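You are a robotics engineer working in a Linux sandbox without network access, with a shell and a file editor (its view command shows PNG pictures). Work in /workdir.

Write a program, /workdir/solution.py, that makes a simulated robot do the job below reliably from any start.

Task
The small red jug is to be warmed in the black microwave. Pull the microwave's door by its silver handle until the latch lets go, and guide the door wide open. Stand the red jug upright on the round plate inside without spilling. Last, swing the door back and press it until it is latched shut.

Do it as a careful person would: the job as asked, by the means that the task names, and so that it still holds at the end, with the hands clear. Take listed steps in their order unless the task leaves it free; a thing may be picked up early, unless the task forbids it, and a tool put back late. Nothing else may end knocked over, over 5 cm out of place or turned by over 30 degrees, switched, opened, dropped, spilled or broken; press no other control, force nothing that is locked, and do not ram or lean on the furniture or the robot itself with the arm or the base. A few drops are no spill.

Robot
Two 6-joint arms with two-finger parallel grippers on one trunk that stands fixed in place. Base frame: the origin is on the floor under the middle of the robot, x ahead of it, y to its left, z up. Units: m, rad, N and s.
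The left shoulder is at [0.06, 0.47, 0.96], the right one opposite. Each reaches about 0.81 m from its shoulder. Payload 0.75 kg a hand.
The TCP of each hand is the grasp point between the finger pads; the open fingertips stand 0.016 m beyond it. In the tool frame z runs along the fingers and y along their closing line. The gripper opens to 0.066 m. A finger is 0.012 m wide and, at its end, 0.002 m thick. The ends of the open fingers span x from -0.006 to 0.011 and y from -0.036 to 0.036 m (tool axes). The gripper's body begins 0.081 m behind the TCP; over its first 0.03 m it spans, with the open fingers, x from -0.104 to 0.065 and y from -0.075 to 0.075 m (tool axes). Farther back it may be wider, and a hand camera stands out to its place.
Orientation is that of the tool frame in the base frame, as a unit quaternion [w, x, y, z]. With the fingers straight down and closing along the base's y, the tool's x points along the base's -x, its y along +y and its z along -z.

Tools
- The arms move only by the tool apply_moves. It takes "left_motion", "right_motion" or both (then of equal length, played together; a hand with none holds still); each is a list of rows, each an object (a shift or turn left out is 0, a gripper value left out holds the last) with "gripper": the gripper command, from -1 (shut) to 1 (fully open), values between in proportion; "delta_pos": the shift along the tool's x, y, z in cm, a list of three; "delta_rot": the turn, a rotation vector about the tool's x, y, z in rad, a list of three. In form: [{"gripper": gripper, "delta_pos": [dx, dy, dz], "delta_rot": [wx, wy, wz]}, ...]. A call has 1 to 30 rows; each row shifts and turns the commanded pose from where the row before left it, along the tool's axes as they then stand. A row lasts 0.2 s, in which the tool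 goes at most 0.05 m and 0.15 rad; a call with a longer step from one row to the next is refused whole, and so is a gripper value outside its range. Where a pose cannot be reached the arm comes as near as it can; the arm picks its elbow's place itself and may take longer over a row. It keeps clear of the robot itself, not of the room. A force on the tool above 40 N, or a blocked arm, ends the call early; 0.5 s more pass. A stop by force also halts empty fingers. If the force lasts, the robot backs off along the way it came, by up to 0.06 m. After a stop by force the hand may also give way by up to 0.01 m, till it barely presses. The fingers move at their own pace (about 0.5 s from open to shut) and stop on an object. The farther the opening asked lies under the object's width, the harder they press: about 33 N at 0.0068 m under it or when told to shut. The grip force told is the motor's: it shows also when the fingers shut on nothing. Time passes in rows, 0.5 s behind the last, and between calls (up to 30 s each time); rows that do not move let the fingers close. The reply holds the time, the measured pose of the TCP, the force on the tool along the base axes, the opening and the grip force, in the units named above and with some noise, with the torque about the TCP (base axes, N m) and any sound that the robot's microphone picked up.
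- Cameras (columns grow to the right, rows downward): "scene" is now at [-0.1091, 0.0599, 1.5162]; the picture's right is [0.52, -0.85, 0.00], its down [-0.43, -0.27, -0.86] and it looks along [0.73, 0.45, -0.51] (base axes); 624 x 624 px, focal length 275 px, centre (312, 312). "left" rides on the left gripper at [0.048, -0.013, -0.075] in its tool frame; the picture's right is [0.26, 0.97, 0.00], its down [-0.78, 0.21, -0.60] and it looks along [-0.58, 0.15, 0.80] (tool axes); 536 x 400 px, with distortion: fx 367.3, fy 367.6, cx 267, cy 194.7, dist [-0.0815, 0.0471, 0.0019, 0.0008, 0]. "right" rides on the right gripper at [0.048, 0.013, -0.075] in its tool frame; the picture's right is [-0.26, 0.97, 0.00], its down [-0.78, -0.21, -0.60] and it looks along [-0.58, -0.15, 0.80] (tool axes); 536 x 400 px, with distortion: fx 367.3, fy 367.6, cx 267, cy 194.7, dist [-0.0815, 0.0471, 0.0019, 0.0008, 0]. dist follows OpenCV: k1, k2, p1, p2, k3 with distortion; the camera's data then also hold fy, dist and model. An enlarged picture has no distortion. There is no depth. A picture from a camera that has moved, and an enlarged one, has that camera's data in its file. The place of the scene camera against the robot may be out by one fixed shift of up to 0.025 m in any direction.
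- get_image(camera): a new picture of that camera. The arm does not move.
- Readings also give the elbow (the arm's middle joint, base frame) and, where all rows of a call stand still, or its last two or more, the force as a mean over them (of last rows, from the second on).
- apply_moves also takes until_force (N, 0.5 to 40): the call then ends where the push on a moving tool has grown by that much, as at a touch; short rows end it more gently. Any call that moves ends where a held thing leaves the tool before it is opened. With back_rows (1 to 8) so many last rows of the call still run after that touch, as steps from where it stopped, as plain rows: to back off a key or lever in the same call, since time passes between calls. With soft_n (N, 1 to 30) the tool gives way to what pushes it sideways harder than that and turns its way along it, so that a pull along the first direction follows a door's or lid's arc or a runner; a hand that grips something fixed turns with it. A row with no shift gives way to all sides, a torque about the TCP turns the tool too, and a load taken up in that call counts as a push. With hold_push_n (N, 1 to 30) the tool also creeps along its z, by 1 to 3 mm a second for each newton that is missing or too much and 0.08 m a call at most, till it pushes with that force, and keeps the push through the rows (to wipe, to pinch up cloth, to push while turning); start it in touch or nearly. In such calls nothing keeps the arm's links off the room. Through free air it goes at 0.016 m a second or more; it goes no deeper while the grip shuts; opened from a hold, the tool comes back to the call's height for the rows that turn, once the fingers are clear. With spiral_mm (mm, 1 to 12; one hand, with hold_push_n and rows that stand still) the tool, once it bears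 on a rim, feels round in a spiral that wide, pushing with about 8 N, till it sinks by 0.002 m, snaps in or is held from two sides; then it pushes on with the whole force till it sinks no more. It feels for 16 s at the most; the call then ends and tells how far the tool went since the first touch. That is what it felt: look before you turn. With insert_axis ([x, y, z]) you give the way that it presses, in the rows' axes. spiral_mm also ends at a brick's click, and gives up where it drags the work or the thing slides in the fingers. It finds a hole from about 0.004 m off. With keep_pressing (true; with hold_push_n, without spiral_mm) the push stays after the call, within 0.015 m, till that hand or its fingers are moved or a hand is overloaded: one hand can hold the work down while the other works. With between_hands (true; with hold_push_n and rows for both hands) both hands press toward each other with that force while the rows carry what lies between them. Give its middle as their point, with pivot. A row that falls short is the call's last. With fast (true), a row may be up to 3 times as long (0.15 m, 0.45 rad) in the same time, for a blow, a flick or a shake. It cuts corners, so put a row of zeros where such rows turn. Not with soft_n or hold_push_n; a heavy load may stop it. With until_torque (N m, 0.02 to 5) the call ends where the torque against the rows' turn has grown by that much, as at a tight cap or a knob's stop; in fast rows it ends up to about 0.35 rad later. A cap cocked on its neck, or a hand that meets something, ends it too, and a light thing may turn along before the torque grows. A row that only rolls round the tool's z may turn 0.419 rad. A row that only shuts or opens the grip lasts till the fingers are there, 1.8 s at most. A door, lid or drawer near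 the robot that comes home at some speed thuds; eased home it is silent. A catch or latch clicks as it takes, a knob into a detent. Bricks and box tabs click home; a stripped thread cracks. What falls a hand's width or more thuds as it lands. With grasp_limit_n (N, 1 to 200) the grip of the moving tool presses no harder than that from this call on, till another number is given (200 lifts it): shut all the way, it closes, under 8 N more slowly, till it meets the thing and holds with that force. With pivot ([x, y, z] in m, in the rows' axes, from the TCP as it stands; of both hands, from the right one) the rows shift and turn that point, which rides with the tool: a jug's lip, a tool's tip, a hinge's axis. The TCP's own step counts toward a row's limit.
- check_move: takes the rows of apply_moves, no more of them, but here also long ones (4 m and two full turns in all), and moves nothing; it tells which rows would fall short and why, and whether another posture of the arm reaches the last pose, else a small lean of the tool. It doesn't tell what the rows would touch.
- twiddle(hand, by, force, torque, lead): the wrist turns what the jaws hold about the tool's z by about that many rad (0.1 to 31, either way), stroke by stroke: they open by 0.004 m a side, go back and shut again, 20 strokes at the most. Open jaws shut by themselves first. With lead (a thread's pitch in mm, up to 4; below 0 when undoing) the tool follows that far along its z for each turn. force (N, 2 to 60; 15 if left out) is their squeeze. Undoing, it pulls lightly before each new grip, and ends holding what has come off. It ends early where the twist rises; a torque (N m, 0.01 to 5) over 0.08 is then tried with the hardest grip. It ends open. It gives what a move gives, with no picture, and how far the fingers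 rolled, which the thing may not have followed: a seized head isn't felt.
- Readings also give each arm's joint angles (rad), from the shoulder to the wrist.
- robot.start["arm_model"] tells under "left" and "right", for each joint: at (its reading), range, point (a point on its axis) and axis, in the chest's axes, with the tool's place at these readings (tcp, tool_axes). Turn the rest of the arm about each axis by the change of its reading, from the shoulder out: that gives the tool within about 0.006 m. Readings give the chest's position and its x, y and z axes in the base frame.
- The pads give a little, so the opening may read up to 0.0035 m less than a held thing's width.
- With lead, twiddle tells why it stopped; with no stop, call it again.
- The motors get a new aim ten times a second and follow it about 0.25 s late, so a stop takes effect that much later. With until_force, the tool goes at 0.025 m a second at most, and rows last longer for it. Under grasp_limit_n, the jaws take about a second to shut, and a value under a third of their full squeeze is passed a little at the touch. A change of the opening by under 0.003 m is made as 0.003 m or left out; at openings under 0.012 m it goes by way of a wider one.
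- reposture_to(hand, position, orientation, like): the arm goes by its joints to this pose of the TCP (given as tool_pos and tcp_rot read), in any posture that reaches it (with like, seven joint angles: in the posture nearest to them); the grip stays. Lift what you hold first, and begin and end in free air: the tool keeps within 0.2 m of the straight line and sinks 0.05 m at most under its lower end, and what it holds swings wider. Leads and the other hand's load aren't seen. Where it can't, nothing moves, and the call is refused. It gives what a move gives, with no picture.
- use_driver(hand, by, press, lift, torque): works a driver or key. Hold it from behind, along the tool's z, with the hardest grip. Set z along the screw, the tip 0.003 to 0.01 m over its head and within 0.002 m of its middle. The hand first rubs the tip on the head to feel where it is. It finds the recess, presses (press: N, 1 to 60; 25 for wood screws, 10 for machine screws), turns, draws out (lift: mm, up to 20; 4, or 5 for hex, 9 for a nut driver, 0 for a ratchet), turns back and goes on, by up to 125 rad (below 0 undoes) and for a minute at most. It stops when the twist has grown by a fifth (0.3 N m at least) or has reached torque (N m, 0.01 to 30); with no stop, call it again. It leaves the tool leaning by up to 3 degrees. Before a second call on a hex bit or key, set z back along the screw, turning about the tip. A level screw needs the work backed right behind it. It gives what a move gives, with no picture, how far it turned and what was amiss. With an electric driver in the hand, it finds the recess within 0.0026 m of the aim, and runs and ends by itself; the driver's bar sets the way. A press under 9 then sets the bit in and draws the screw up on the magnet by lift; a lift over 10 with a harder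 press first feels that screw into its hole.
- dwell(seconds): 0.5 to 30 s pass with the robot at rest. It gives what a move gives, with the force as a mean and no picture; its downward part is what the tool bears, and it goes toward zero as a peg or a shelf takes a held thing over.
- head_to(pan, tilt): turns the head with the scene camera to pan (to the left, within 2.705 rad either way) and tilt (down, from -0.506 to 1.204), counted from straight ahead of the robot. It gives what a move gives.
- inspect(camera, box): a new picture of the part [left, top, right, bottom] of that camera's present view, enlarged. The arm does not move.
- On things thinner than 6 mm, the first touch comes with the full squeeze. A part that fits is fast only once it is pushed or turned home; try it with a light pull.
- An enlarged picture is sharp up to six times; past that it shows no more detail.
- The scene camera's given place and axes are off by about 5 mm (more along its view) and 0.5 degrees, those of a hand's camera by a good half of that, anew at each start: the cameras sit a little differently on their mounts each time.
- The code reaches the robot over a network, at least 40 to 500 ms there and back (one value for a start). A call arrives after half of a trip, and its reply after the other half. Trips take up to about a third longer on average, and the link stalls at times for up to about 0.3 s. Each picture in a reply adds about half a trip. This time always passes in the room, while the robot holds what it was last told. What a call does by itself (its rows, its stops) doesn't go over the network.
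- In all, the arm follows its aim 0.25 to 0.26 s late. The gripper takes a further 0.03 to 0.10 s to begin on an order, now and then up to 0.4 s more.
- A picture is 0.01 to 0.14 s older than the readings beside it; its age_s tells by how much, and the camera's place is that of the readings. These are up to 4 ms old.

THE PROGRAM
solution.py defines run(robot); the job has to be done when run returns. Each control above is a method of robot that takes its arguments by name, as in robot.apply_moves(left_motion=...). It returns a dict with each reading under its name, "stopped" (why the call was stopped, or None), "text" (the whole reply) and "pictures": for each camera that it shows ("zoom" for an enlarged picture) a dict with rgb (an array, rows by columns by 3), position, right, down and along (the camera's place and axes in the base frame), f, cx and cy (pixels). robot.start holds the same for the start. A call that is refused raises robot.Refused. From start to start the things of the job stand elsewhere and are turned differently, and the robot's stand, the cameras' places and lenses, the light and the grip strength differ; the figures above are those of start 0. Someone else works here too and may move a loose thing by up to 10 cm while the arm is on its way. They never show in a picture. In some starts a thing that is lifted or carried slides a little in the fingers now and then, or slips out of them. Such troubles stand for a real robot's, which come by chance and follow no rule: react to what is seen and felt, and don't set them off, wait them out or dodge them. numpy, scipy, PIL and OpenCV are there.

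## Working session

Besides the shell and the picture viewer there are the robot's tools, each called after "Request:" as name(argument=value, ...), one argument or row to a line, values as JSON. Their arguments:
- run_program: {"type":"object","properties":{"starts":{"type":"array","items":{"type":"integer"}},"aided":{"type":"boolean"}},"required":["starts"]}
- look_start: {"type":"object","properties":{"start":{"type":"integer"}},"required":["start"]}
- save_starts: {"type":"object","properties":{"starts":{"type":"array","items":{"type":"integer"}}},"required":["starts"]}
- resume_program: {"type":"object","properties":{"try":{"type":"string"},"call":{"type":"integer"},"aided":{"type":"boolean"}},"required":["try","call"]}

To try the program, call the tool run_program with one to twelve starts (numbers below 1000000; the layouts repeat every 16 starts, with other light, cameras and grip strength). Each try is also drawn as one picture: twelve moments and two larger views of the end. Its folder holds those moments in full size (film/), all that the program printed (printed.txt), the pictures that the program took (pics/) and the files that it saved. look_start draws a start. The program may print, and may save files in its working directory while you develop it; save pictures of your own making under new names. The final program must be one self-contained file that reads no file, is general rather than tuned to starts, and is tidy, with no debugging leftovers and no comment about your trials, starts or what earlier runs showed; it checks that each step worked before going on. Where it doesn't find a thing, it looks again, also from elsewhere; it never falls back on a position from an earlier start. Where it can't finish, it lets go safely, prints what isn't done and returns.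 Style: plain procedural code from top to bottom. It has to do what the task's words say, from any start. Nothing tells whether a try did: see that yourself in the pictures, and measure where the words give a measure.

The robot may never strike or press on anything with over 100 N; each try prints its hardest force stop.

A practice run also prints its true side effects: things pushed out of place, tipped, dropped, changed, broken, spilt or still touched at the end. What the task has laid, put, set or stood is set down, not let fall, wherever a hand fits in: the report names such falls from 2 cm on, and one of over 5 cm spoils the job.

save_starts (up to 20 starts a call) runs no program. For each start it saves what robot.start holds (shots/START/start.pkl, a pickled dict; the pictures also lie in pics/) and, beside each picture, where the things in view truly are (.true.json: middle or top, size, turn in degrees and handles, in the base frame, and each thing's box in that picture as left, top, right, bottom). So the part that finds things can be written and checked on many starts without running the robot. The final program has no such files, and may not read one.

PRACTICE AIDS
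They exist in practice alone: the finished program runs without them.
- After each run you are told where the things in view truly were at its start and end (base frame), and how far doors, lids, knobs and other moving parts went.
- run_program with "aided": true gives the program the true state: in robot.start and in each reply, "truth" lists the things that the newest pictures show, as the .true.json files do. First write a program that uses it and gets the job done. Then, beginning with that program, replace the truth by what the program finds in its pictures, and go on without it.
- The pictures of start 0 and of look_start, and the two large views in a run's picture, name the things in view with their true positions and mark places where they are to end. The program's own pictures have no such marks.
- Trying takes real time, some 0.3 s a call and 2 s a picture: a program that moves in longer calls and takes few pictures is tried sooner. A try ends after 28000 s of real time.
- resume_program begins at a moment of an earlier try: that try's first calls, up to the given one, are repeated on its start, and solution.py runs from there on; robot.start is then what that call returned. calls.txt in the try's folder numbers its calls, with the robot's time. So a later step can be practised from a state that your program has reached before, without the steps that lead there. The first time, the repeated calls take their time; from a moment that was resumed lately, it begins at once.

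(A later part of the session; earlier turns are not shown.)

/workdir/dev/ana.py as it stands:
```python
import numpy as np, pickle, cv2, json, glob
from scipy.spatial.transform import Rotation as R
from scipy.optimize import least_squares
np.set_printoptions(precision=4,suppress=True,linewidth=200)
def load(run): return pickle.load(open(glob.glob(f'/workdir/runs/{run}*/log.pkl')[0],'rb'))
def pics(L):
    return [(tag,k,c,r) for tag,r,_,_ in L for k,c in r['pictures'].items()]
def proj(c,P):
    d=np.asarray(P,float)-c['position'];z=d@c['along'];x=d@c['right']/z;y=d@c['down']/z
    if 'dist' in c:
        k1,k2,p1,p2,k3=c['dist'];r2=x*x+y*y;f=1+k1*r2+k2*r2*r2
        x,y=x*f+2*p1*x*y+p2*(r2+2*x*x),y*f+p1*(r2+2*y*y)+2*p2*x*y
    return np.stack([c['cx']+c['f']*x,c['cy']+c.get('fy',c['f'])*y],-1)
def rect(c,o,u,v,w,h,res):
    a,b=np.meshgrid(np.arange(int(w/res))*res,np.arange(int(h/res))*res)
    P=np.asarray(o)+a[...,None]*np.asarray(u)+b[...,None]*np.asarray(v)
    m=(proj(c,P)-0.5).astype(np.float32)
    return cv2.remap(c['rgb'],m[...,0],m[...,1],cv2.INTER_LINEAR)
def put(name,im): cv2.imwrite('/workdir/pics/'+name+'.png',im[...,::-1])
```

Request:
run_program(
  starts=[16,17,18,21,22,24,27,31],
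  aided=true,
)

```text
start 16: the program ran to its end; ended at 44 s after 21 calls; force stops 0; side effects: none; picture: runs/010_start16/film.png
truly, at the start (base frame, m): microwave door middle [0.646, 0.436, 1.011], turned to 0.0 degrees (shut 0.0, open 100.0); starter culture jug middle [0.81, 0.18, 1.183], turned 38.0 degrees
truly, at the end (base frame, m): microwave door middle [0.646, 0.436, 1.011], turned to 0.0 degrees (shut 0.0, open 100.0); starter culture jug middle [0.81, 0.18, 1.183], turned 38.0 degrees; microwave plate top [0.826, 0.428, 0.912], turned -90.0 degrees; microwave time dial middle [0.621, 0.192, 1.017], turned to -0.0 degrees (shut 0.0, open 330.0); microwave stop button middle [0.63, 0.214, 0.909], slid to -0.0 (shut 0.0, open 0.002); microwave start button middle [0.63, 0.17, 0.909], slid to -0.0 (shut 0.0, open 0.002); microwave turntable middle [0.826, 0.428, 0.908], turned to 0.0 degrees (shut 0.0, open 90.0); rice cooker lid middle [0.841, -0.12, 1.075], turned -90.0 degrees; rice cooker heat dial middle [0.711, -0.12, 0.912], turned to 210.0 degrees (shut 210.0, open 0.0)
truly, parts that move: microwave door turns from 0 (shut) to 100 (open) degrees: 0 at the start, 0 to 0 on the way, 0 at the end; microwave time dial turns from 0 (shut) to 330 (open) degrees: -0 at the start, -0 to -0 on the way, -0 at the end; microwave stop button slides from 0 (shut) to 2 (open) mm: -0 at the start, -0 to -0 on the way, -0 at the end; microwave start button slides from 0 (shut) to 2 (open) mm: -0 at the start, -0 to -0 on the way, -0 at the end; rice cooker heat dial turns from 210 (shut) to 0 (open) degrees: 210 at the start, 210 to 210 on the way, 210 at the end; microwave turntable turns from 0 (shut) to 90 (open)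 degrees: 0 at the start, 0 to 0 on the way, 0 at the end; first sideboard drawer slides from 0 (shut) to 320 (open) mm: 0 at the start, 0 to 0 on the way, 0 at the end
skip v8
skip j2

start 17: the program ran to its end; ended at 51 s after 24 calls; force stops 0; side effects: none; picture: runs/010_start17/film.png
truly, at the start (base frame, m): microwave door middle [0.646, 0.536, 1.011], turned to 0.0 degrees (shut 0.0, open 100.0); starter culture jug middle [0.854, 0.368, 1.183], turned -21.0 degrees; microwave time dial middle [0.621, 0.292, 1.017], turned to -0.0 degrees (shut 0.0, open 330.0); microwave stop button middle [0.63, 0.314, 0.909], slid to -0.0 (shut 0.0, open 0.002); microwave start button middle [0.63, 0.27, 0.909], slid to -0.0 (shut 0.0, open 0.002)
truly, at the end (base frame, m): microwave door middle [0.646, 0.536, 1.011], turned to 0.0 degrees (shut 0.0, open 100.0); starter culture jug middle [0.854, 0.368, 1.183], turned -21.0 degrees; microwave time dial middle [0.621, 0.292, 1.017], turned to -0.0 degrees (shut 0.0, open 330.0); microwave stop button middle [0.63, 0.314, 0.909], slid to -0.0 (shut 0.0, open 0.002); microwave start button middle [0.63, 0.27, 0.909], slid to -0.0 (shut 0.0, open 0.002); microwave turntable middle [0.826, 0.528, 0.908], turned to 0.0 degrees (shut 0.0, open 90.0)
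truly, parts that move: microwave door turns from 0 (shut) to 100 (open) degrees: 0 at the start, 0 to 0 on the way, 0 at the end; microwave time dial turns from 0 (shut) to 330 (open) degrees: -0 at the start, -0 to -0 on the way, -0 at the end; microwave stop button slides from 0 (shut) to 2 (open) mm: -0 at the start, -0 to -0 on the way, -0 at the end; microwave start button slides from 0 (shut) to 2 (open) mm: -0 at the start, -0 to -0 on the way, -0 at the end; rice cooker heat dial turns from 210 (shut) to 0 (open) degrees: 210 at the start, 210 to 210 on the way, 210 at the end; first sideboard drawer slides from 0 (shut) to 320 (open) mm: 0 at the start, 0 to 0 on the way, 0 at the end; microwave turntable turns from 0 (shut) to 90 (open) degrees: 0 at the start, 0 to 0 on the way, 0 at the end
skip j2

start 18: the program ran to its end; ended at 38 s after 21 calls; force stops 0; side effects: none; picture: runs/010_start18/film.png
truly, at the start (base frame, m): microwave door middle [0.646, 0.436, 1.011], turned to 0.0 degrees (shut 0.0, open 100.0); starter culture jug middle [0.798, 0.177, 1.183], turned 144.0 degrees; microwave plate top [0.826, 0.428, 0.912], turned -90.0 degrees; microwave time dial middle [0.621, 0.192, 1.017], turned to -0.0 degrees (shut 0.0, open 330.0); microwave stop button middle [0.63, 0.214, 0.909], slid to -0.0 (shut 0.0, open 0.002); microwave start button middle [0.63, 0.17, 0.909], slid to -0.0 (shut 0.0, open 0.002)
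truly, at the end (base frame, m): microwave door middle [0.646, 0.436, 1.011], turned to 0.0 degrees (shut 0.0, open 100.0); starter culture jug middle [0.798, 0.177, 1.183], turned 144.0 degrees; microwave time dial middle [0.621, 0.192, 1.017], turned to -0.0 degrees (shut 0.0, open 330.0); microwave stop button middle [0.63, 0.214, 0.909], slid to -0.0 (shut 0.0, open 0.002); microwave start button middle [0.63, 0.17, 0.909], slid to -0.0 (shut 0.0, open 0.002); microwave turntable middle [0.826, 0.428, 0.908], turned to 0.0 degrees (shut 0.0, open 90.0); rice cooker lid middle [0.841, -0.12, 1.075], turned -90.0 degrees
truly, parts that move: microwave door turns from 0 (shut) to 100 (open) degrees: 0 at the start, 0 to 0 on the way, 0 at the end; microwave time dial turns from 0 (shut) to 330 (open) degrees: -0 at the start, -0 to -0 on the way, -0 at the end; microwave stop button slides from 0 (shut) to 2 (open) mm: -0 at the start, -0 to -0 on the way, -0 at the end; microwave start button slides from 0 (shut) to 2 (open) mm: -0 at the start, -0 to -0 on the way, -0 at the end; rice cooker heat dial turns from 210 (shut) to 0 (open) degrees: 210 at the start, 210 to 210 on the way, 210 at the end; microwave turntable turns from 0 (shut) to 90 (open) degrees: 0 at the start, 0 to 0 on the way, 0 at the end; first sideboard drawer slides from 0 (shut) to 320 (open) mm: 0 at the start, 0 to 0 on the way, 0 at the end
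skip v8
skip j2

start 21: the program ran to its end; ended at 40 s after 21 calls; force stops 0; side effects: none; picture: runs/010_start21/film.png
truly, at the start (base frame, m): microwave door middle [0.646, 0.436, 1.011], turned to 0.0 degrees (shut 0.0, open 100.0); starter culture jug middle [0.833, 0.187, 1.183], turned 143.0 degrees; microwave time dial middle [0.621, 0.192, 1.017], turned to -0.0 degrees (shut 0.0, open 330.0); microwave stop button middle [0.63, 0.214, 0.909], slid to -0.0 (shut 0.0, open 0.002); microwave start button middle [0.63, 0.17, 0.909], slid to -0.0 (shut 0.0, open 0.002)
truly, at the end (base frame, m): microwave door middle [0.646, 0.436, 1.011], turned to 0.0 degrees (shut 0.0, open 100.0); starter culture jug middle [0.833, 0.187, 1.183], turned 143.0 degrees; microwave time dial middle [0.621, 0.192, 1.017], turned to -0.0 degrees (shut 0.0, open 330.0); microwave stop button middle [0.63, 0.214, 0.909], slid to -0.0 (shut 0.0, open 0.002); microwave start button middle [0.63, 0.17, 0.909], slid to -0.0 (shut 0.0, open 0.002); microwave turntable middle [0.826, 0.428, 0.908], turned to 0.0 degrees (shut 0.0, open 90.0); rice cooker lid middle [0.841, -0.12, 1.075], turned -90.0 degrees
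truly, parts that move: microwave door turns from 0 (shut) to 100 (open) degrees: 0 at the start, 0 to 0 on the way, 0 at the end; microwave time dial turns from 0 (shut) to 330 (open) degrees: -0 at the start, -0 to -0 on the way, -0 at the end; microwave stop button slides from 0 (shut) to 2 (open) mm: -0 at the start, -0 to -0 on the way, -0 at the end; microwave start button slides from 0 (shut) to 2 (open) mm: -0 at the start, -0 to -0 on the way, -0 at the end; rice cooker heat dial turns from 210 (shut) to 0 (open) degrees: 210 at the start, 210 to 210 on the way, 210 at the end; microwave turntable turns from 0 (shut) to 90 (open) degrees: 0 at the start, 0 to 0 on the way, 0 at the end; first sideboard drawer slides from 0 (shut) to 320 (open) mm: 0 at the start, 0 to 0 on the way, 0 at the end
skip v8
skip j2

start 22: the program ran to its end; ended at 39 s after 23 calls; force stops 0; side effects: none; picture: runs/010_start22/film.png
truly, at the start (base frame, m): microwave door middle [0.646, 0.436, 1.011], turned to 0.0 degrees (shut 0.0, open 100.0); starter culture jug middle [0.779, 0.248, 1.183], turned -148.0 degrees
truly, at the end (base frame, m): microwave door middle [0.646, 0.436, 1.011], turned to 0.0 degrees (shut 0.0, open 100.0); starter culture jug middle [0.779, 0.248, 1.183], turned -148.0 degrees; microwave time dial middle [0.621, 0.192, 1.017], turned to -0.0 degrees (shut 0.0, open 330.0); microwave stop button middle [0.63, 0.214, 0.909], slid to -0.0 (shut 0.0, open 0.002); microwave start button middle [0.63, 0.17, 0.909], slid to -0.0 (shut 0.0, open 0.002); microwave turntable middle [0.826, 0.428, 0.908], turned to 0.0 degrees (shut 0.0, open 90.0); microwave plug middle [1.087, 0.07, 1.06], turned -90.0 degrees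; rice cooker lid middle [0.841, -0.12, 1.075], turned -90.0 degrees
truly, parts that move: microwave door turns from 0 (shut) to 100 (open) degrees: 0 at the start, 0 to 0 on the way, 0 at the end; microwave time dial turns from 0 (shut) to 330 (open) degrees: -0 at the start, -0 to -0 on the way, -0 at the end; microwave stop button slides from 0 (shut) to 2 (open) mm: -0 at the start, -0 to -0 on the way, -0 at the end; microwave start button slides from 0 (shut) to 2 (open) mm: -0 at the start, -0 to -0 on the way, -0 at the end; rice cooker heat dial turns from 210 (shut) to 0 (open) degrees: 210 at the start, 210 to 210 on the way, 210 at the end; microwave turntable turns from 0 (shut) to 90 (open) degrees: 0 at the start, 0 to 0 on the way, 0 at the end; first sideboard drawer slides from 0 (shut) to 320 (open) mm: 0 at the start, 0 to 0 on the way, 0 at the end
skip v8

start 24: the program ran to its end; ended at 24 s after 19 calls; force stops 0; side effects: none; picture: runs/010_start24/film.png
truly, at the start (base frame, m): microwave door middle [0.573, 0.553, 1.011], turned to 0.0 degrees (shut 0.0, open 100.0); starter culture jug middle [0.724, 0.496, 1.183], turned 109.0 degrees
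truly, at the end (base frame, m): microwave door middle [0.573, 0.553, 1.011], turned to 0.0 degrees (shut 0.0, open 100.0); starter culture jug middle [0.724, 0.496, 1.183], turned 109.0 degrees; microwave time dial middle [0.728, 0.362, 1.017], turned to -0.0 degrees (shut 0.0, open 330.0); microwave turntable middle [0.706, 0.675, 0.908], turned to 0.0 degrees (shut 0.0, open 90.0)
truly, parts that move: microwave door turns from 0 (shut) to 100 (open) degrees: 0 at the start, 0 to 0 on the way, 0 at the end; microwave time dial turns from 0 (shut) to 330 (open) degrees: -0 at the start, -0 to -0 on the way, -0 at the end; microwave stop button slides from 0 (shut) to 2 (open) mm: -0 at the start, -0 to -0 on the way, -0 at the end; microwave start button slides from 0 (shut) to 2 (open) mm: -0 at the start, -0 to -0 on the way, -0 at the end; rice cooker heat dial turns from 210 (shut) to 0 (open) degrees: 210 at the start, 210 to 210 on the way, 210 at the end; microwave turntable turns from 0 (shut) to 90 (open) degrees: 0 at the start, 0 to 0 on the way, 0 at the end; first sideboard drawer slides from 0 (shut) to 320 (open) mm: 0 at the start, 0 to 0 on the way, 0 at the end
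skip v1
skip v4
skip v8

start 27: the program ran to its end; ended at 54 s after 26 calls; force stops 0; side effects: none; picture: runs/010_start27/film.png
truly, at the start (base frame, m): microwave door middle [0.646, 0.536, 1.011], turned to 0.0 degrees (shut 0.0, open 100.0); starter culture jug middle [0.788, 0.308, 1.183], turned 134.0 degrees
truly, at the end (base frame, m): microwave door middle [0.646, 0.536, 1.011], turned to 0.0 degrees (shut 0.0, open 100.0); starter culture jug middle [0.788, 0.308, 1.183], turned 134.0 degrees; microwave time dial middle [0.621, 0.292, 1.017], turned to -0.0 degrees (shut 0.0, open 330.0); microwave stop button middle [0.63, 0.314, 0.909], slid to -0.0 (shut 0.0, open 0.002); microwave start button middle [0.63, 0.27, 0.909], slid to -0.0 (shut 0.0, open 0.002); microwave turntable middle [0.826, 0.528, 0.908], turned to 0.0 degrees (shut 0.0, open 90.0); rice cooker lid middle [0.841, -0.02, 1.075], turned -90.0 degrees; microwave plug middle [1.087, 0.17, 1.06], turned -90.0 degrees; rice cooker heat dial middle [0.711, -0.02, 0.912], turned to 210.0 degrees (shut 210.0, open 0.0); rice cooker middle [0.841, -0.02, 0.955], turned -90.0 degrees
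truly, parts that move: microwave door turns from 0 (shut) to 100 (open) degrees: 0 at the start, 0 to 0 on the way, 0 at the end; microwave time dial turns from 0 (shut) to 330 (open) degrees: -0 at the start, -0 to -0 on the way, -0 at the end; microwave stop button slides from 0 (shut) to 2 (open) mm: -0 at the start, -0 to -0 on the way, -0 at the end; microwave start button slides from 0 (shut) to 2 (open) mm: -0 at the start, -0 to -0 on the way, -0 at the end; rice cooker heat dial turns from 210 (shut) to 0 (open) degrees: 210 at the start, 210 to 210 on the way, 210 at the end; first sideboard drawer slides from 0 (shut) to 320 (open) mm: 0 at the start, 0 to 0 on the way, 0 at the end; microwave turntable turns from 0 (shut) to 90 (open) degrees: 0 at the start, 0 to 0 on the way, 0 at the end

start 31: the program ran to its end; ended at 26 s after 21 calls; force stops 0; side effects: none; picture: runs/010_start31/film.png
truly, at the start (base frame, m): microwave door middle [0.482, -0.431, 1.011], turned to 0.0 degrees (shut 0.0, open 100.0); starter culture jug middle [0.425, -0.621, 1.183], turned 41.0 degrees; microwave plate top [0.604, -0.565, 0.912], turned -135.0 degrees; microwave time dial middle [0.291, -0.586, 1.017], turned to -0.0 degrees (shut 0.0, open 330.0); microwave stop button middle [0.313, -0.577, 0.909], slid to -0.0 (shut 0.0, open 0.002); microwave start button middle [0.282, -0.608, 0.909], slid to -0.0 (shut 0.0, open 0.002); microwave turntable middle [0.604, -0.565, 0.908], turned to 0.0 degrees (shut 0.0, open 90.0)
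truly, at the end (base frame, m): microwave door middle [0.482, -0.431, 1.011], turned to 0.0 degrees (shut 0.0, open 100.0); starter culture jug middle [0.425, -0.621, 1.183], turned 41.0 degrees; microwave time dial middle [0.291, -0.586, 1.017], turned to -0.0 degrees (shut 0.0, open 330.0); microwave stop button middle [0.313, -0.577, 0.909], slid to -0.0 (shut 0.0, open 0.002); microwave start button middle [0.282, -0.608, 0.909], slid to -0.0 (shut 0.0, open 0.002); microwave turntable middle [0.604, -0.565, 0.908], turned to 0.0 degrees (shut 0.0, open 90.0); rice cooker lid middle [0.227, -0.962, 1.075], turned -135.0 degrees
truly, parts that move: microwave door turns from 0 (shut) to 100 (open) degrees: 0 at the start, 0 to 0 on the way, 0 at the end; microwave time dial turns from 0 (shut) to 330 (open) degrees: -0 at the start, -0 to -0 on the way, -0 at the end; microwave stop button slides from 0 (shut) to 2 (open) mm: -0 at the start, -0 to -0 on the way, -0 at the end; microwave start button slides from 0 (shut) to 2 (open) mm: -0 at the start, -0 to -0 on the way, -0 at the end; microwave turntable turns from 0 (shut) to 90 (open) degrees: 0 at the start, 0 to 0 on the way, 0 at the end; rice cooker heat dial turns from 210 (shut) to 0 (open) degrees: 210 at the start, 210 to 210 on the way, 210 at the end; first sideboard drawer slides from 0 (shut) to 320 (open) mm: 0 at the start, 0 to 0 on the way, 0 at the end
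```

```bash
cd /workdir/dev
cat > marks.py <<'EOF'
from ana import *
MARKS={'clock':(-0.431,1.111,0.060,0.022),'time':(-0.431,1.0705,0.0195,0.007),'stop':(-0.409,0.933,0.0135,0.005),'start':(-0.453,0.9325,0.018,0.0055),'logo':(-0.180,0.8995,0.064,0.009)}
def Rz(a): return R.from_euler('z',a).as_matrix()
def to_m(c,o,yaw):
    T=Rz(yaw).T;d=dict(c);d['position']=T@(c['position']-o)
    for k in('right','down','along'): d[k]=T@c[k]
    return d
def moved(c,x):
    T=R.from_rotvec(x[3:]).as_matrix();d=dict(c);d['position']=c['position']+x[:3]
    for k in('right','down','along'): d[k]=T@c[k]
    return d
def frame(L):
    t=[t for t in L[0][1]['truth'] if 'door' in t['name']][0];o=np.array(t['pivot']);o[2]=0
    v=np.array(t['handles'][0])-t['pivot'];yaw=np.arctan2(v[1],v[0])-np.arctan2(-0.347,-0.038);yaw=(yaw+np.pi)%(2*np.pi)-np.pi
    return o,np.pi/4*round(yaw/np.pi*4)
EOF
python3 - <<'EOF'
from marks import *
rows=[]
for run in ('010_start16','010_start17','010_start24','010_start31'):
    L=load(run);o,yaw=frame(L);ims=[]
    for tag,k,c,r in pics(L):
        if tag in('front','v1','v2','v3') or (tag=='v6' and run=='010_start24'):
            im=rect(to_m(c,o,yaw),[0,-0.1,1.2],[0,-1,0],[0,0,-1],0.45,0.36,0.001).copy()
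            for y,z,w,h in MARKS.values(): cv2.circle(im,(int((-0.1-y)*1000),int((1.2-z)*1000)),3,(255,0,0),-1)
            ims.append(im)
    rows.append(np.hstack(ims[:4]))
put('a',np.vstack(rows))
EOF
```

```text
(no output)
```

View /workdir/pics/a.png

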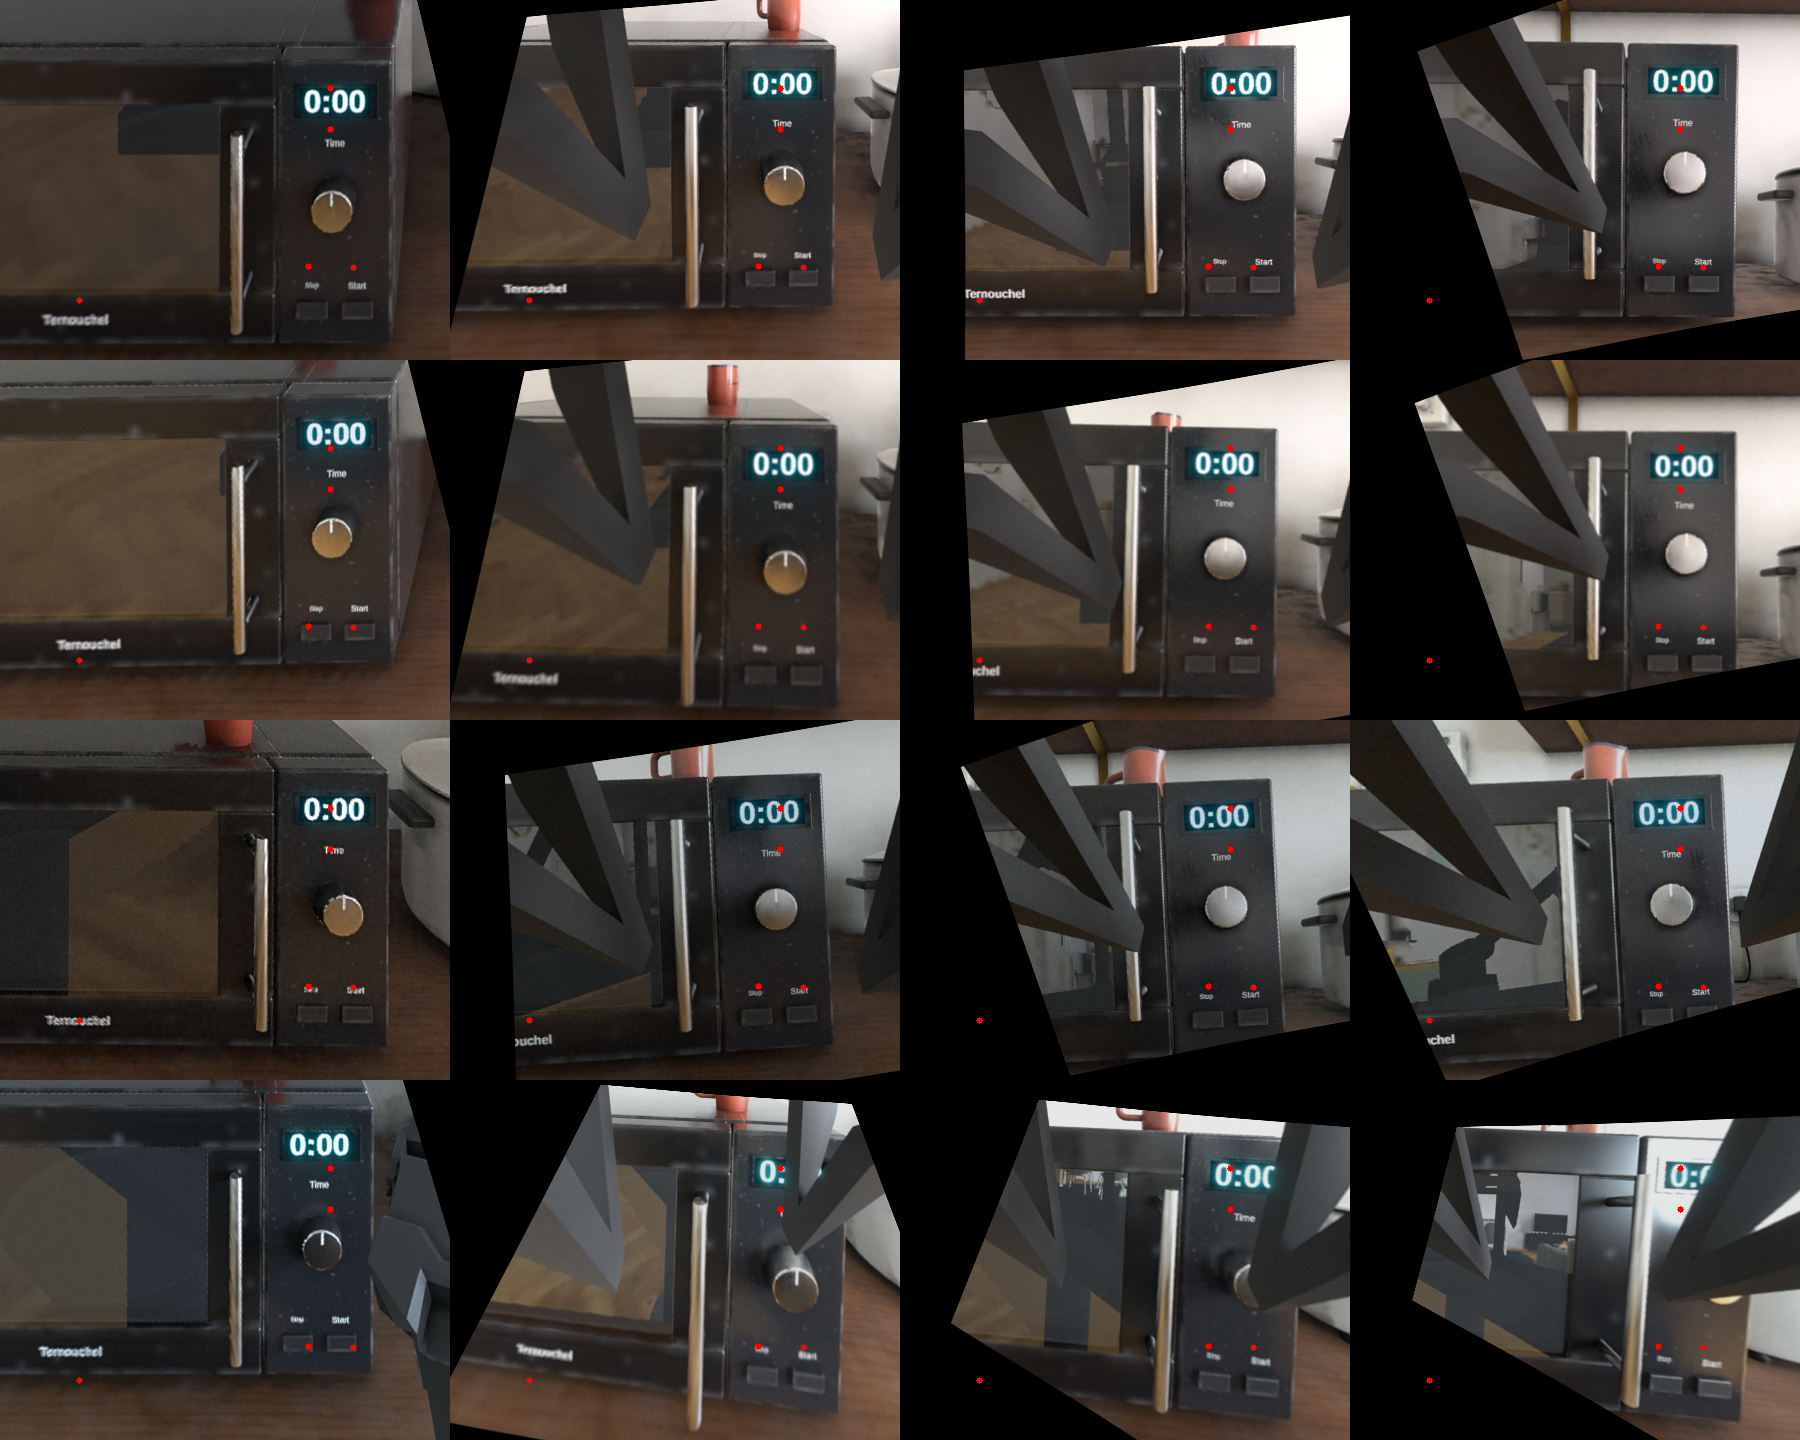

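```bash
cd /workdir; ls; ls dev; cat dev/lib.py; cat dev/lib2.py
```

```text
dev
mk.sh
mont.py
pics
runs
shots
solution.py
start0
ana.py
e1.py
e2.py
e3.py
e4.py
e5.py
lib.py
lib2.py
marks.py
import numpy as np, pickle
from scipy.spatial.transform import Rotation as R
np.set_printoptions(precision=4,suppress=True,linewidth=200)
D=np.radians
def rot(q): return R.from_quat([q[1],q[2],q[3],q[0]]).as_matrix()
def quat(M):
    q=R.from_matrix(M).as_quat(); return [float(q[3]),float(q[0]),float(q[1]),float(q[2])]
def Rz(a): return R.from_euler('z',a).as_matrix()
def Ry(a): return R.from_euler('y',a).as_matrix()
LEVEL=np.array([[0,0,1],[0,1,0],[-1,0,0]],float)
def tool(yaw,pitch,roll=0): return Rz(yaw)@Ry(pitch)@LEVEL@Rz(roll)
def ypr(M):
    return np.degrees(R.from_matrix(M@LEVEL.T).as_euler('ZYX'))
G={}
LOG=[]
def init(robot,hand='left'):
    G.update(robot=robot,hand=hand,last=robot.start)
    G['p'],G['R']=meas()
def meas():
    r=G['last'];h=G['hand']
    return np.array(r[h+'_tool_pos']),rot(r[h+'_tcp_rot'])
def keep(tag,r):
    LOG.append((tag,dict(r),G['p'].copy(),G['R'].copy()))
def save(): pickle.dump(LOG,open('log.pkl','wb'))
def rows_for(way,step=0.03,turn=0.1,grip=None):
    p,M=G['p'],G['R'];rows=[];poses=[]
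    for p1,M1 in way:
        p1=np.array(p1,float)
        rv=R.from_matrix(M.T@M1).as_rotvec()
        n=max(1,int(np.ceil(max(np.linalg.norm(p1-p)/step,np.linalg.norm(rv)/turn))))
        d=(p1-p)/n;dM=R.from_rotvec(rv/n).as_matrix()
        for k in range(n):
            row={'delta_pos':[float(v) for v in 100*M.T@d],'delta_rot':[float(v) for v in rv/n]}
            if grip is not None: row['gripper']=grip
            rows.append(row);p=p+d;M=M@dM;poses.append((p,M))
    return rows,poses
def go(way,step=0.03,turn=0.1,grip=None,tag='go',show=True,**kw):
    rows,poses=rows_for(way,step,turn,grip)
    for i in range(0,len(rows),30):
        r=G['robot'].apply_moves(**{G['hand']+'_motion':rows[i:i+30]},**kw)
        G['last']=r;G['p'],G['R']=poses[min(i+30,len(rows))-1]
        keep(tag,r)
        if r['stopped'] or 'out of reach' in r['text']:
            print('STOP',r['stopped']);G['p'],G['R']=meas();break
    if show or 'out of reach' in r['text']: report(tag)
    return r
def report(tag):
    r=G['last'];h=G['hand'];p,M=meas()
    extra=[l for l in r['text'].split('\n') if not l.startswith(('left joints allow','right joints allow','left_','right_','chest','head pan','clock'))]
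    print(tag,'t',r['clock'],'p',p,'err',np.round((p-G['p'])*1000,1),'ypr',np.round(ypr(M),1),'e',np.round(np.degrees(R.from_matrix(M@G['R'].T).as_rotvec()),1),'F',r[h+'_ft_force'],'w',r[h+'_width'],'q',r[h+'_joint angles'],list(r['pictures']),extra)
def grip(g,n=1,**kw):
    r=G['robot'].apply_moves(**{G['hand']+'_motion':[{'gripper':g}]*n},**kw);G['last']=r;keep('grip',r);report('grip');return r
def pic(cam,tag='pic'):
    r=G['robot'].get_image(camera=cam);keep(tag,r);return r['pictures'][cam]
def project(c,P):
    d=np.asarray(P,float)-c['position'];z=d@c['along']
    return np.stack([c['cx']+c['f']*(d@c['right'])/z,c['cy']+c['f']*(d@c['down'])/z],-1)
def zoom(P,half,tag='zoom'):
    c=G.get('scene') or G['robot'].start['pictures']['scene']
    u=project(c,P);u=np.clip(u,half,624-half)
    r=G['robot'].inspect(camera='scene',box=[int(u[0]-half),int(u[1]-half),int(u[0]+half),int(u[1]+half)]);keep(tag,r);return r['pictures']['zoom']
def inplane(p,pitch,roll=0):
    S=np.array([0.06,0.47 if G['hand']=='left' else -0.47])
    return (np.array(p,float),tool(np.arctan2(p[1]-S[1],p[0]-S[0]),D(pitch),D(roll)))
L1,L2,L3=0.3059,0.3,0.2
def shoulder(): return np.array([0.06,0.47 if G['hand']=='left' else -0.47,0.96])
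def Rx(a): return R.from_euler('x',a).as_matrix()
def ik(p,M,near=None):
    w=np.asarray(p)-L3*M[:,2]-shoulder();d=np.linalg.norm(w)
    if d>0.6045: return None
    wa=np.arctan2(w[1],w[0]);el=np.arctan2(w[2],np.hypot(w[0],w[1]))
    up=el+np.arccos((L1*L1+d*d-L2*L2)/(2*L1*d));fo=el-np.arccos((L2*L2+d*d-L1*L1)/(2*L2*d))
    a,b,c=R.from_matrix((Rz(wa)@Ry(-fo)).T@M@LEVEL.T).as_euler('XYX')
    wrap=lambda v:(v+np.pi)%(2*np.pi)-np.pi
    o=[np.array([wa,up,fo,a,b,c]),np.array([wa,up,fo,wrap(a+np.pi),-b,wrap(c+np.pi)])]
    ref=0 if near is None else near[3]
    return min(o,key=lambda q:abs(q[3]-ref))
def fk(q):
    F=Rz(q[0])@Ry(-q[2]);M=F@Rx(q[3])@Ry(q[4])@Rx(q[5])@LEVEL
    return shoulder()+L1*(Rz(q[0])@Ry(-q[1]))[:,0]+L2*F[:,0]+L3*M[:,2],M
def jway(p,M,n=12):
    j=G['last'][G['hand']+'_joint angles'];sg=-1 if G['hand']=='left' else 1
    q0=ik(G['p'],G['R'],[0,0,0,sg*j[4]]);q1=ik(p,M)
    n=max(2,int(np.abs(q1-q0).max()/0.1))
    return [fk(q0+(q1-q0)*t) for t in np.linspace(0,1,n+1)[1:]]
def settle(p,M,n=3,tol=0.002,tag='settle',show=True):
    for k in range(n):
        pm,Mm=meas();e=np.array(p)-pm;dR=M@Mm.T
        if np.linalg.norm(e)<tol and np.linalg.norm(R.from_matrix(dR).as_rotvec())<0.012: break
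        go([(G['p']+e,dR@G['R'])],show=False,tag=tag)
    pm,Mm=meas()
    if show: print(tag,k,'left',np.round((pm-p)*1000,1),np.round(np.degrees(R.from_matrix(Mm@M.T).as_rotvec()),1),'lead',np.round((G['p']-pm)*1000,1))
def truth(name,r=None):
    for tag,r,_,_ in ([(0,r,0,0)] if r else LOG[::-1]):
        for t in r.get('truth',[]):
            if name in t['name']: return t
def mframe(robot):
    t=truth('microwave door',robot.start)
    o=np.array(t['pivot']);o[2]=0;v=np.array(t['handles'][0])-t['pivot']
    yaw=np.arctan2(v[1],v[0])-np.arctan2(-0.347,-0.038);yaw=(yaw+np.pi)%(2*np.pi)-np.pi
    yaw=D(45)*round(yaw/D(45))
    return o,yaw
```

```bash
cd /workdir; cat dev/ana.py; cat dev/marks.py; cat dev/e5.py; cat mk.sh; cat mont.py; ls runs; nproc; free -g
```

```text
import numpy as np, pickle, cv2, json, glob
from scipy.spatial.transform import Rotation as R
from scipy.optimize import least_squares
np.set_printoptions(precision=4,suppress=True,linewidth=200)
def load(run): return pickle.load(open(glob.glob(f'/workdir/runs/{run}*/log.pkl')[0],'rb'))
def pics(L):
    return [(tag,k,c,r) for tag,r,_,_ in L for k,c in r['pictures'].items()]
def proj(c,P):
    d=np.asarray(P,float)-c['position'];z=d@c['along'];x=d@c['right']/z;y=d@c['down']/z
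    if 'dist' in c:
        k1,k2,p1,p2,k3=c['dist'];r2=x*x+y*y;f=1+k1*r2+k2*r2*r2
        x,y=x*f+2*p1*x*y+p2*(r2+2*x*x),y*f+p1*(r2+2*y*y)+2*p2*x*y
    return np.stack([c['cx']+c['f']*x,c['cy']+c.get('fy',c['f'])*y],-1)
def rect(c,o,u,v,w,h,res):
    a,b=np.meshgrid(np.arange(int(w/res))*res,np.arange(int(h/res))*res)
    P=np.asarray(o)+a[...,None]*np.asarray(u)+b[...,None]*np.asarray(v)
    m=(proj(c,P)-0.5).astype(np.float32)
    return cv2.remap(c['rgb'],m[...,0],m[...,1],cv2.INTER_LINEAR)
def put(name,im): cv2.imwrite('/workdir/pics/'+name+'.png',im[...,::-1])
from ana import *
MARKS={'clock':(-0.431,1.111,0.060,0.022),'time':(-0.431,1.0705,0.0195,0.007),'stop':(-0.409,0.933,0.0135,0.005),'start':(-0.453,0.9325,0.018,0.0055),'logo':(-0.180,0.8995,0.064,0.009)}
def Rz(a): return R.from_euler('z',a).as_matrix()
def to_m(c,o,yaw):
    T=Rz(yaw).T;d=dict(c);d['position']=T@(c['position']-o)
    for k in('right','down','along'): d[k]=T@c[k]
    return d
def moved(c,x):
    T=R.from_rotvec(x[3:]).as_matrix();d=dict(c);d['position']=c['position']+x[:3]
    for k in('right','down','along'): d[k]=T@c[k]
    return d
def frame(L):
    t=[t for t in L[0][1]['truth'] if 'door' in t['name']][0];o=np.array(t['pivot']);o[2]=0
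    v=np.array(t['handles'][0])-t['pivot'];yaw=np.arctan2(v[1],v[0])-np.arctan2(-0.347,-0.038);yaw=(yaw+np.pi)%(2*np.pi)-np.pi
    return o,np.pi/4*round(yaw/np.pi*4)
def run(robot):
    o,yaw=mframe(robot)
    init(robot,'left' if o[1]>0 else 'right');keep('start',robot.start)
    W=lambda v:o+Rz(yaw)@np.array(v,float)
    S=shoulder()
    def view(P,M,tag):
        if ik(P,M) is None: print('skip',tag);return
        go(jway(P,M),step=0.04,turn=0.14,tag=tag,show=False);pic(G['hand'],tag)
    def mview(p,yw,pitch,tag): view(W(p),tool(yaw+D(yw),D(pitch)),tag)
    a=np.arctan2(*(W([0,-0.25,0])-S)[1::-1])+(1.0 if G['hand']=='left' else -1.3)
    go(jway(S+Rz(a)@[0.25,0,0.2],tool(a,D(75))),show=False)
    zoom(W([0,-0.25,1.03]),105,'front');zoom(truth('jug')['centre'],52,'jug')
    go(jway(S+Rz(a-(1.0 if G['hand']=='left' else -1.3))@[0.22,0,0.24],tool(a-(1.0 if G['hand']=='left' else -1.3),D(75))),show=False)
    if G['hand']=='left':
        mview([-0.22,-0.40,1.15],-10,62,'v1')
        mview([-0.22,-0.40,1.05],-10,45,'v2')
        mview([-0.22,-0.41,0.99],-15,25,'v3')
        mview([-0.17,-0.40,1.12],-10,65,'v4')
        mview([-0.2,-0.44,1.0],5,25,'v6')
        mview([-0.2,-0.33,1.02],-35,35,'v7')
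        mview([-0.14,-0.40,1.22],-15,65,'v8')
    else:
        mview([-0.12,-0.36,1.15],10,72,'v1')
        mview([-0.15,-0.3,1.1],-10,60,'v2')
        mview([-0.12,-0.25,1.05],-20,45,'v3')
        mview([-0.14,-0.25,1.2],0,75,'v4')
        mview([-0.12,-0.34,1.25],20,60,'v8')
    j=truth('jug');c=np.array(j['centre'])-0.017*Rz(D(j['yaw']))[:,0];d=np.linalg.norm((c-S)[:2]);u=(c-S)/d;u[2]=0
    for k,(back,up,pitch) in enumerate(((0.17,0.07,45),(0.12,0.045,25),(0.07,0.035,15))):
        P=c-u*max(back,d-0.56-0.08*k)+[0,0,up];view(*inplane(P,pitch),'j%d'%k)
    zoom(truth('jug')['centre'],52,'jug2')
    save()
#!/bin/bash
cd /workdir/dev && cat "$@" > /workdir/solution.py
import sys
from PIL import Image
def mont(out,files,cols,size=None):
    ims=[Image.open(f).convert('RGB') for f in files]
    if size: ims=[i.resize((size,int(i.height*size/i.width)),Image.LANCZOS) for i in ims]
    w=max(i.width for i in ims);h=max(i.height for i in ims)
    m=Image.new('RGB',(w*cols,h*((len(ims)+cols-1)//cols)))
    for k,i in enumerate(ims): m.paste(i,((k%cols)*w,(k//cols)*h))
    m.save(out)
if __name__=='__main__':
    mont(sys.argv[1],sys.argv[4:],int(sys.argv[2]),int(sys.argv[3]) or None)
002_start12
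003_start12
004_start12
005_start4
006_start4
007_start4
008_start4
009_start20
010_start16
010_start17
010_start18
010_start21
010_start22
010_start24
010_start27
010_start31
2
               total        used        free      shared  buff/cache   available
Mem:               3           0           3           0           0           3
Swap:              0           0           0
```

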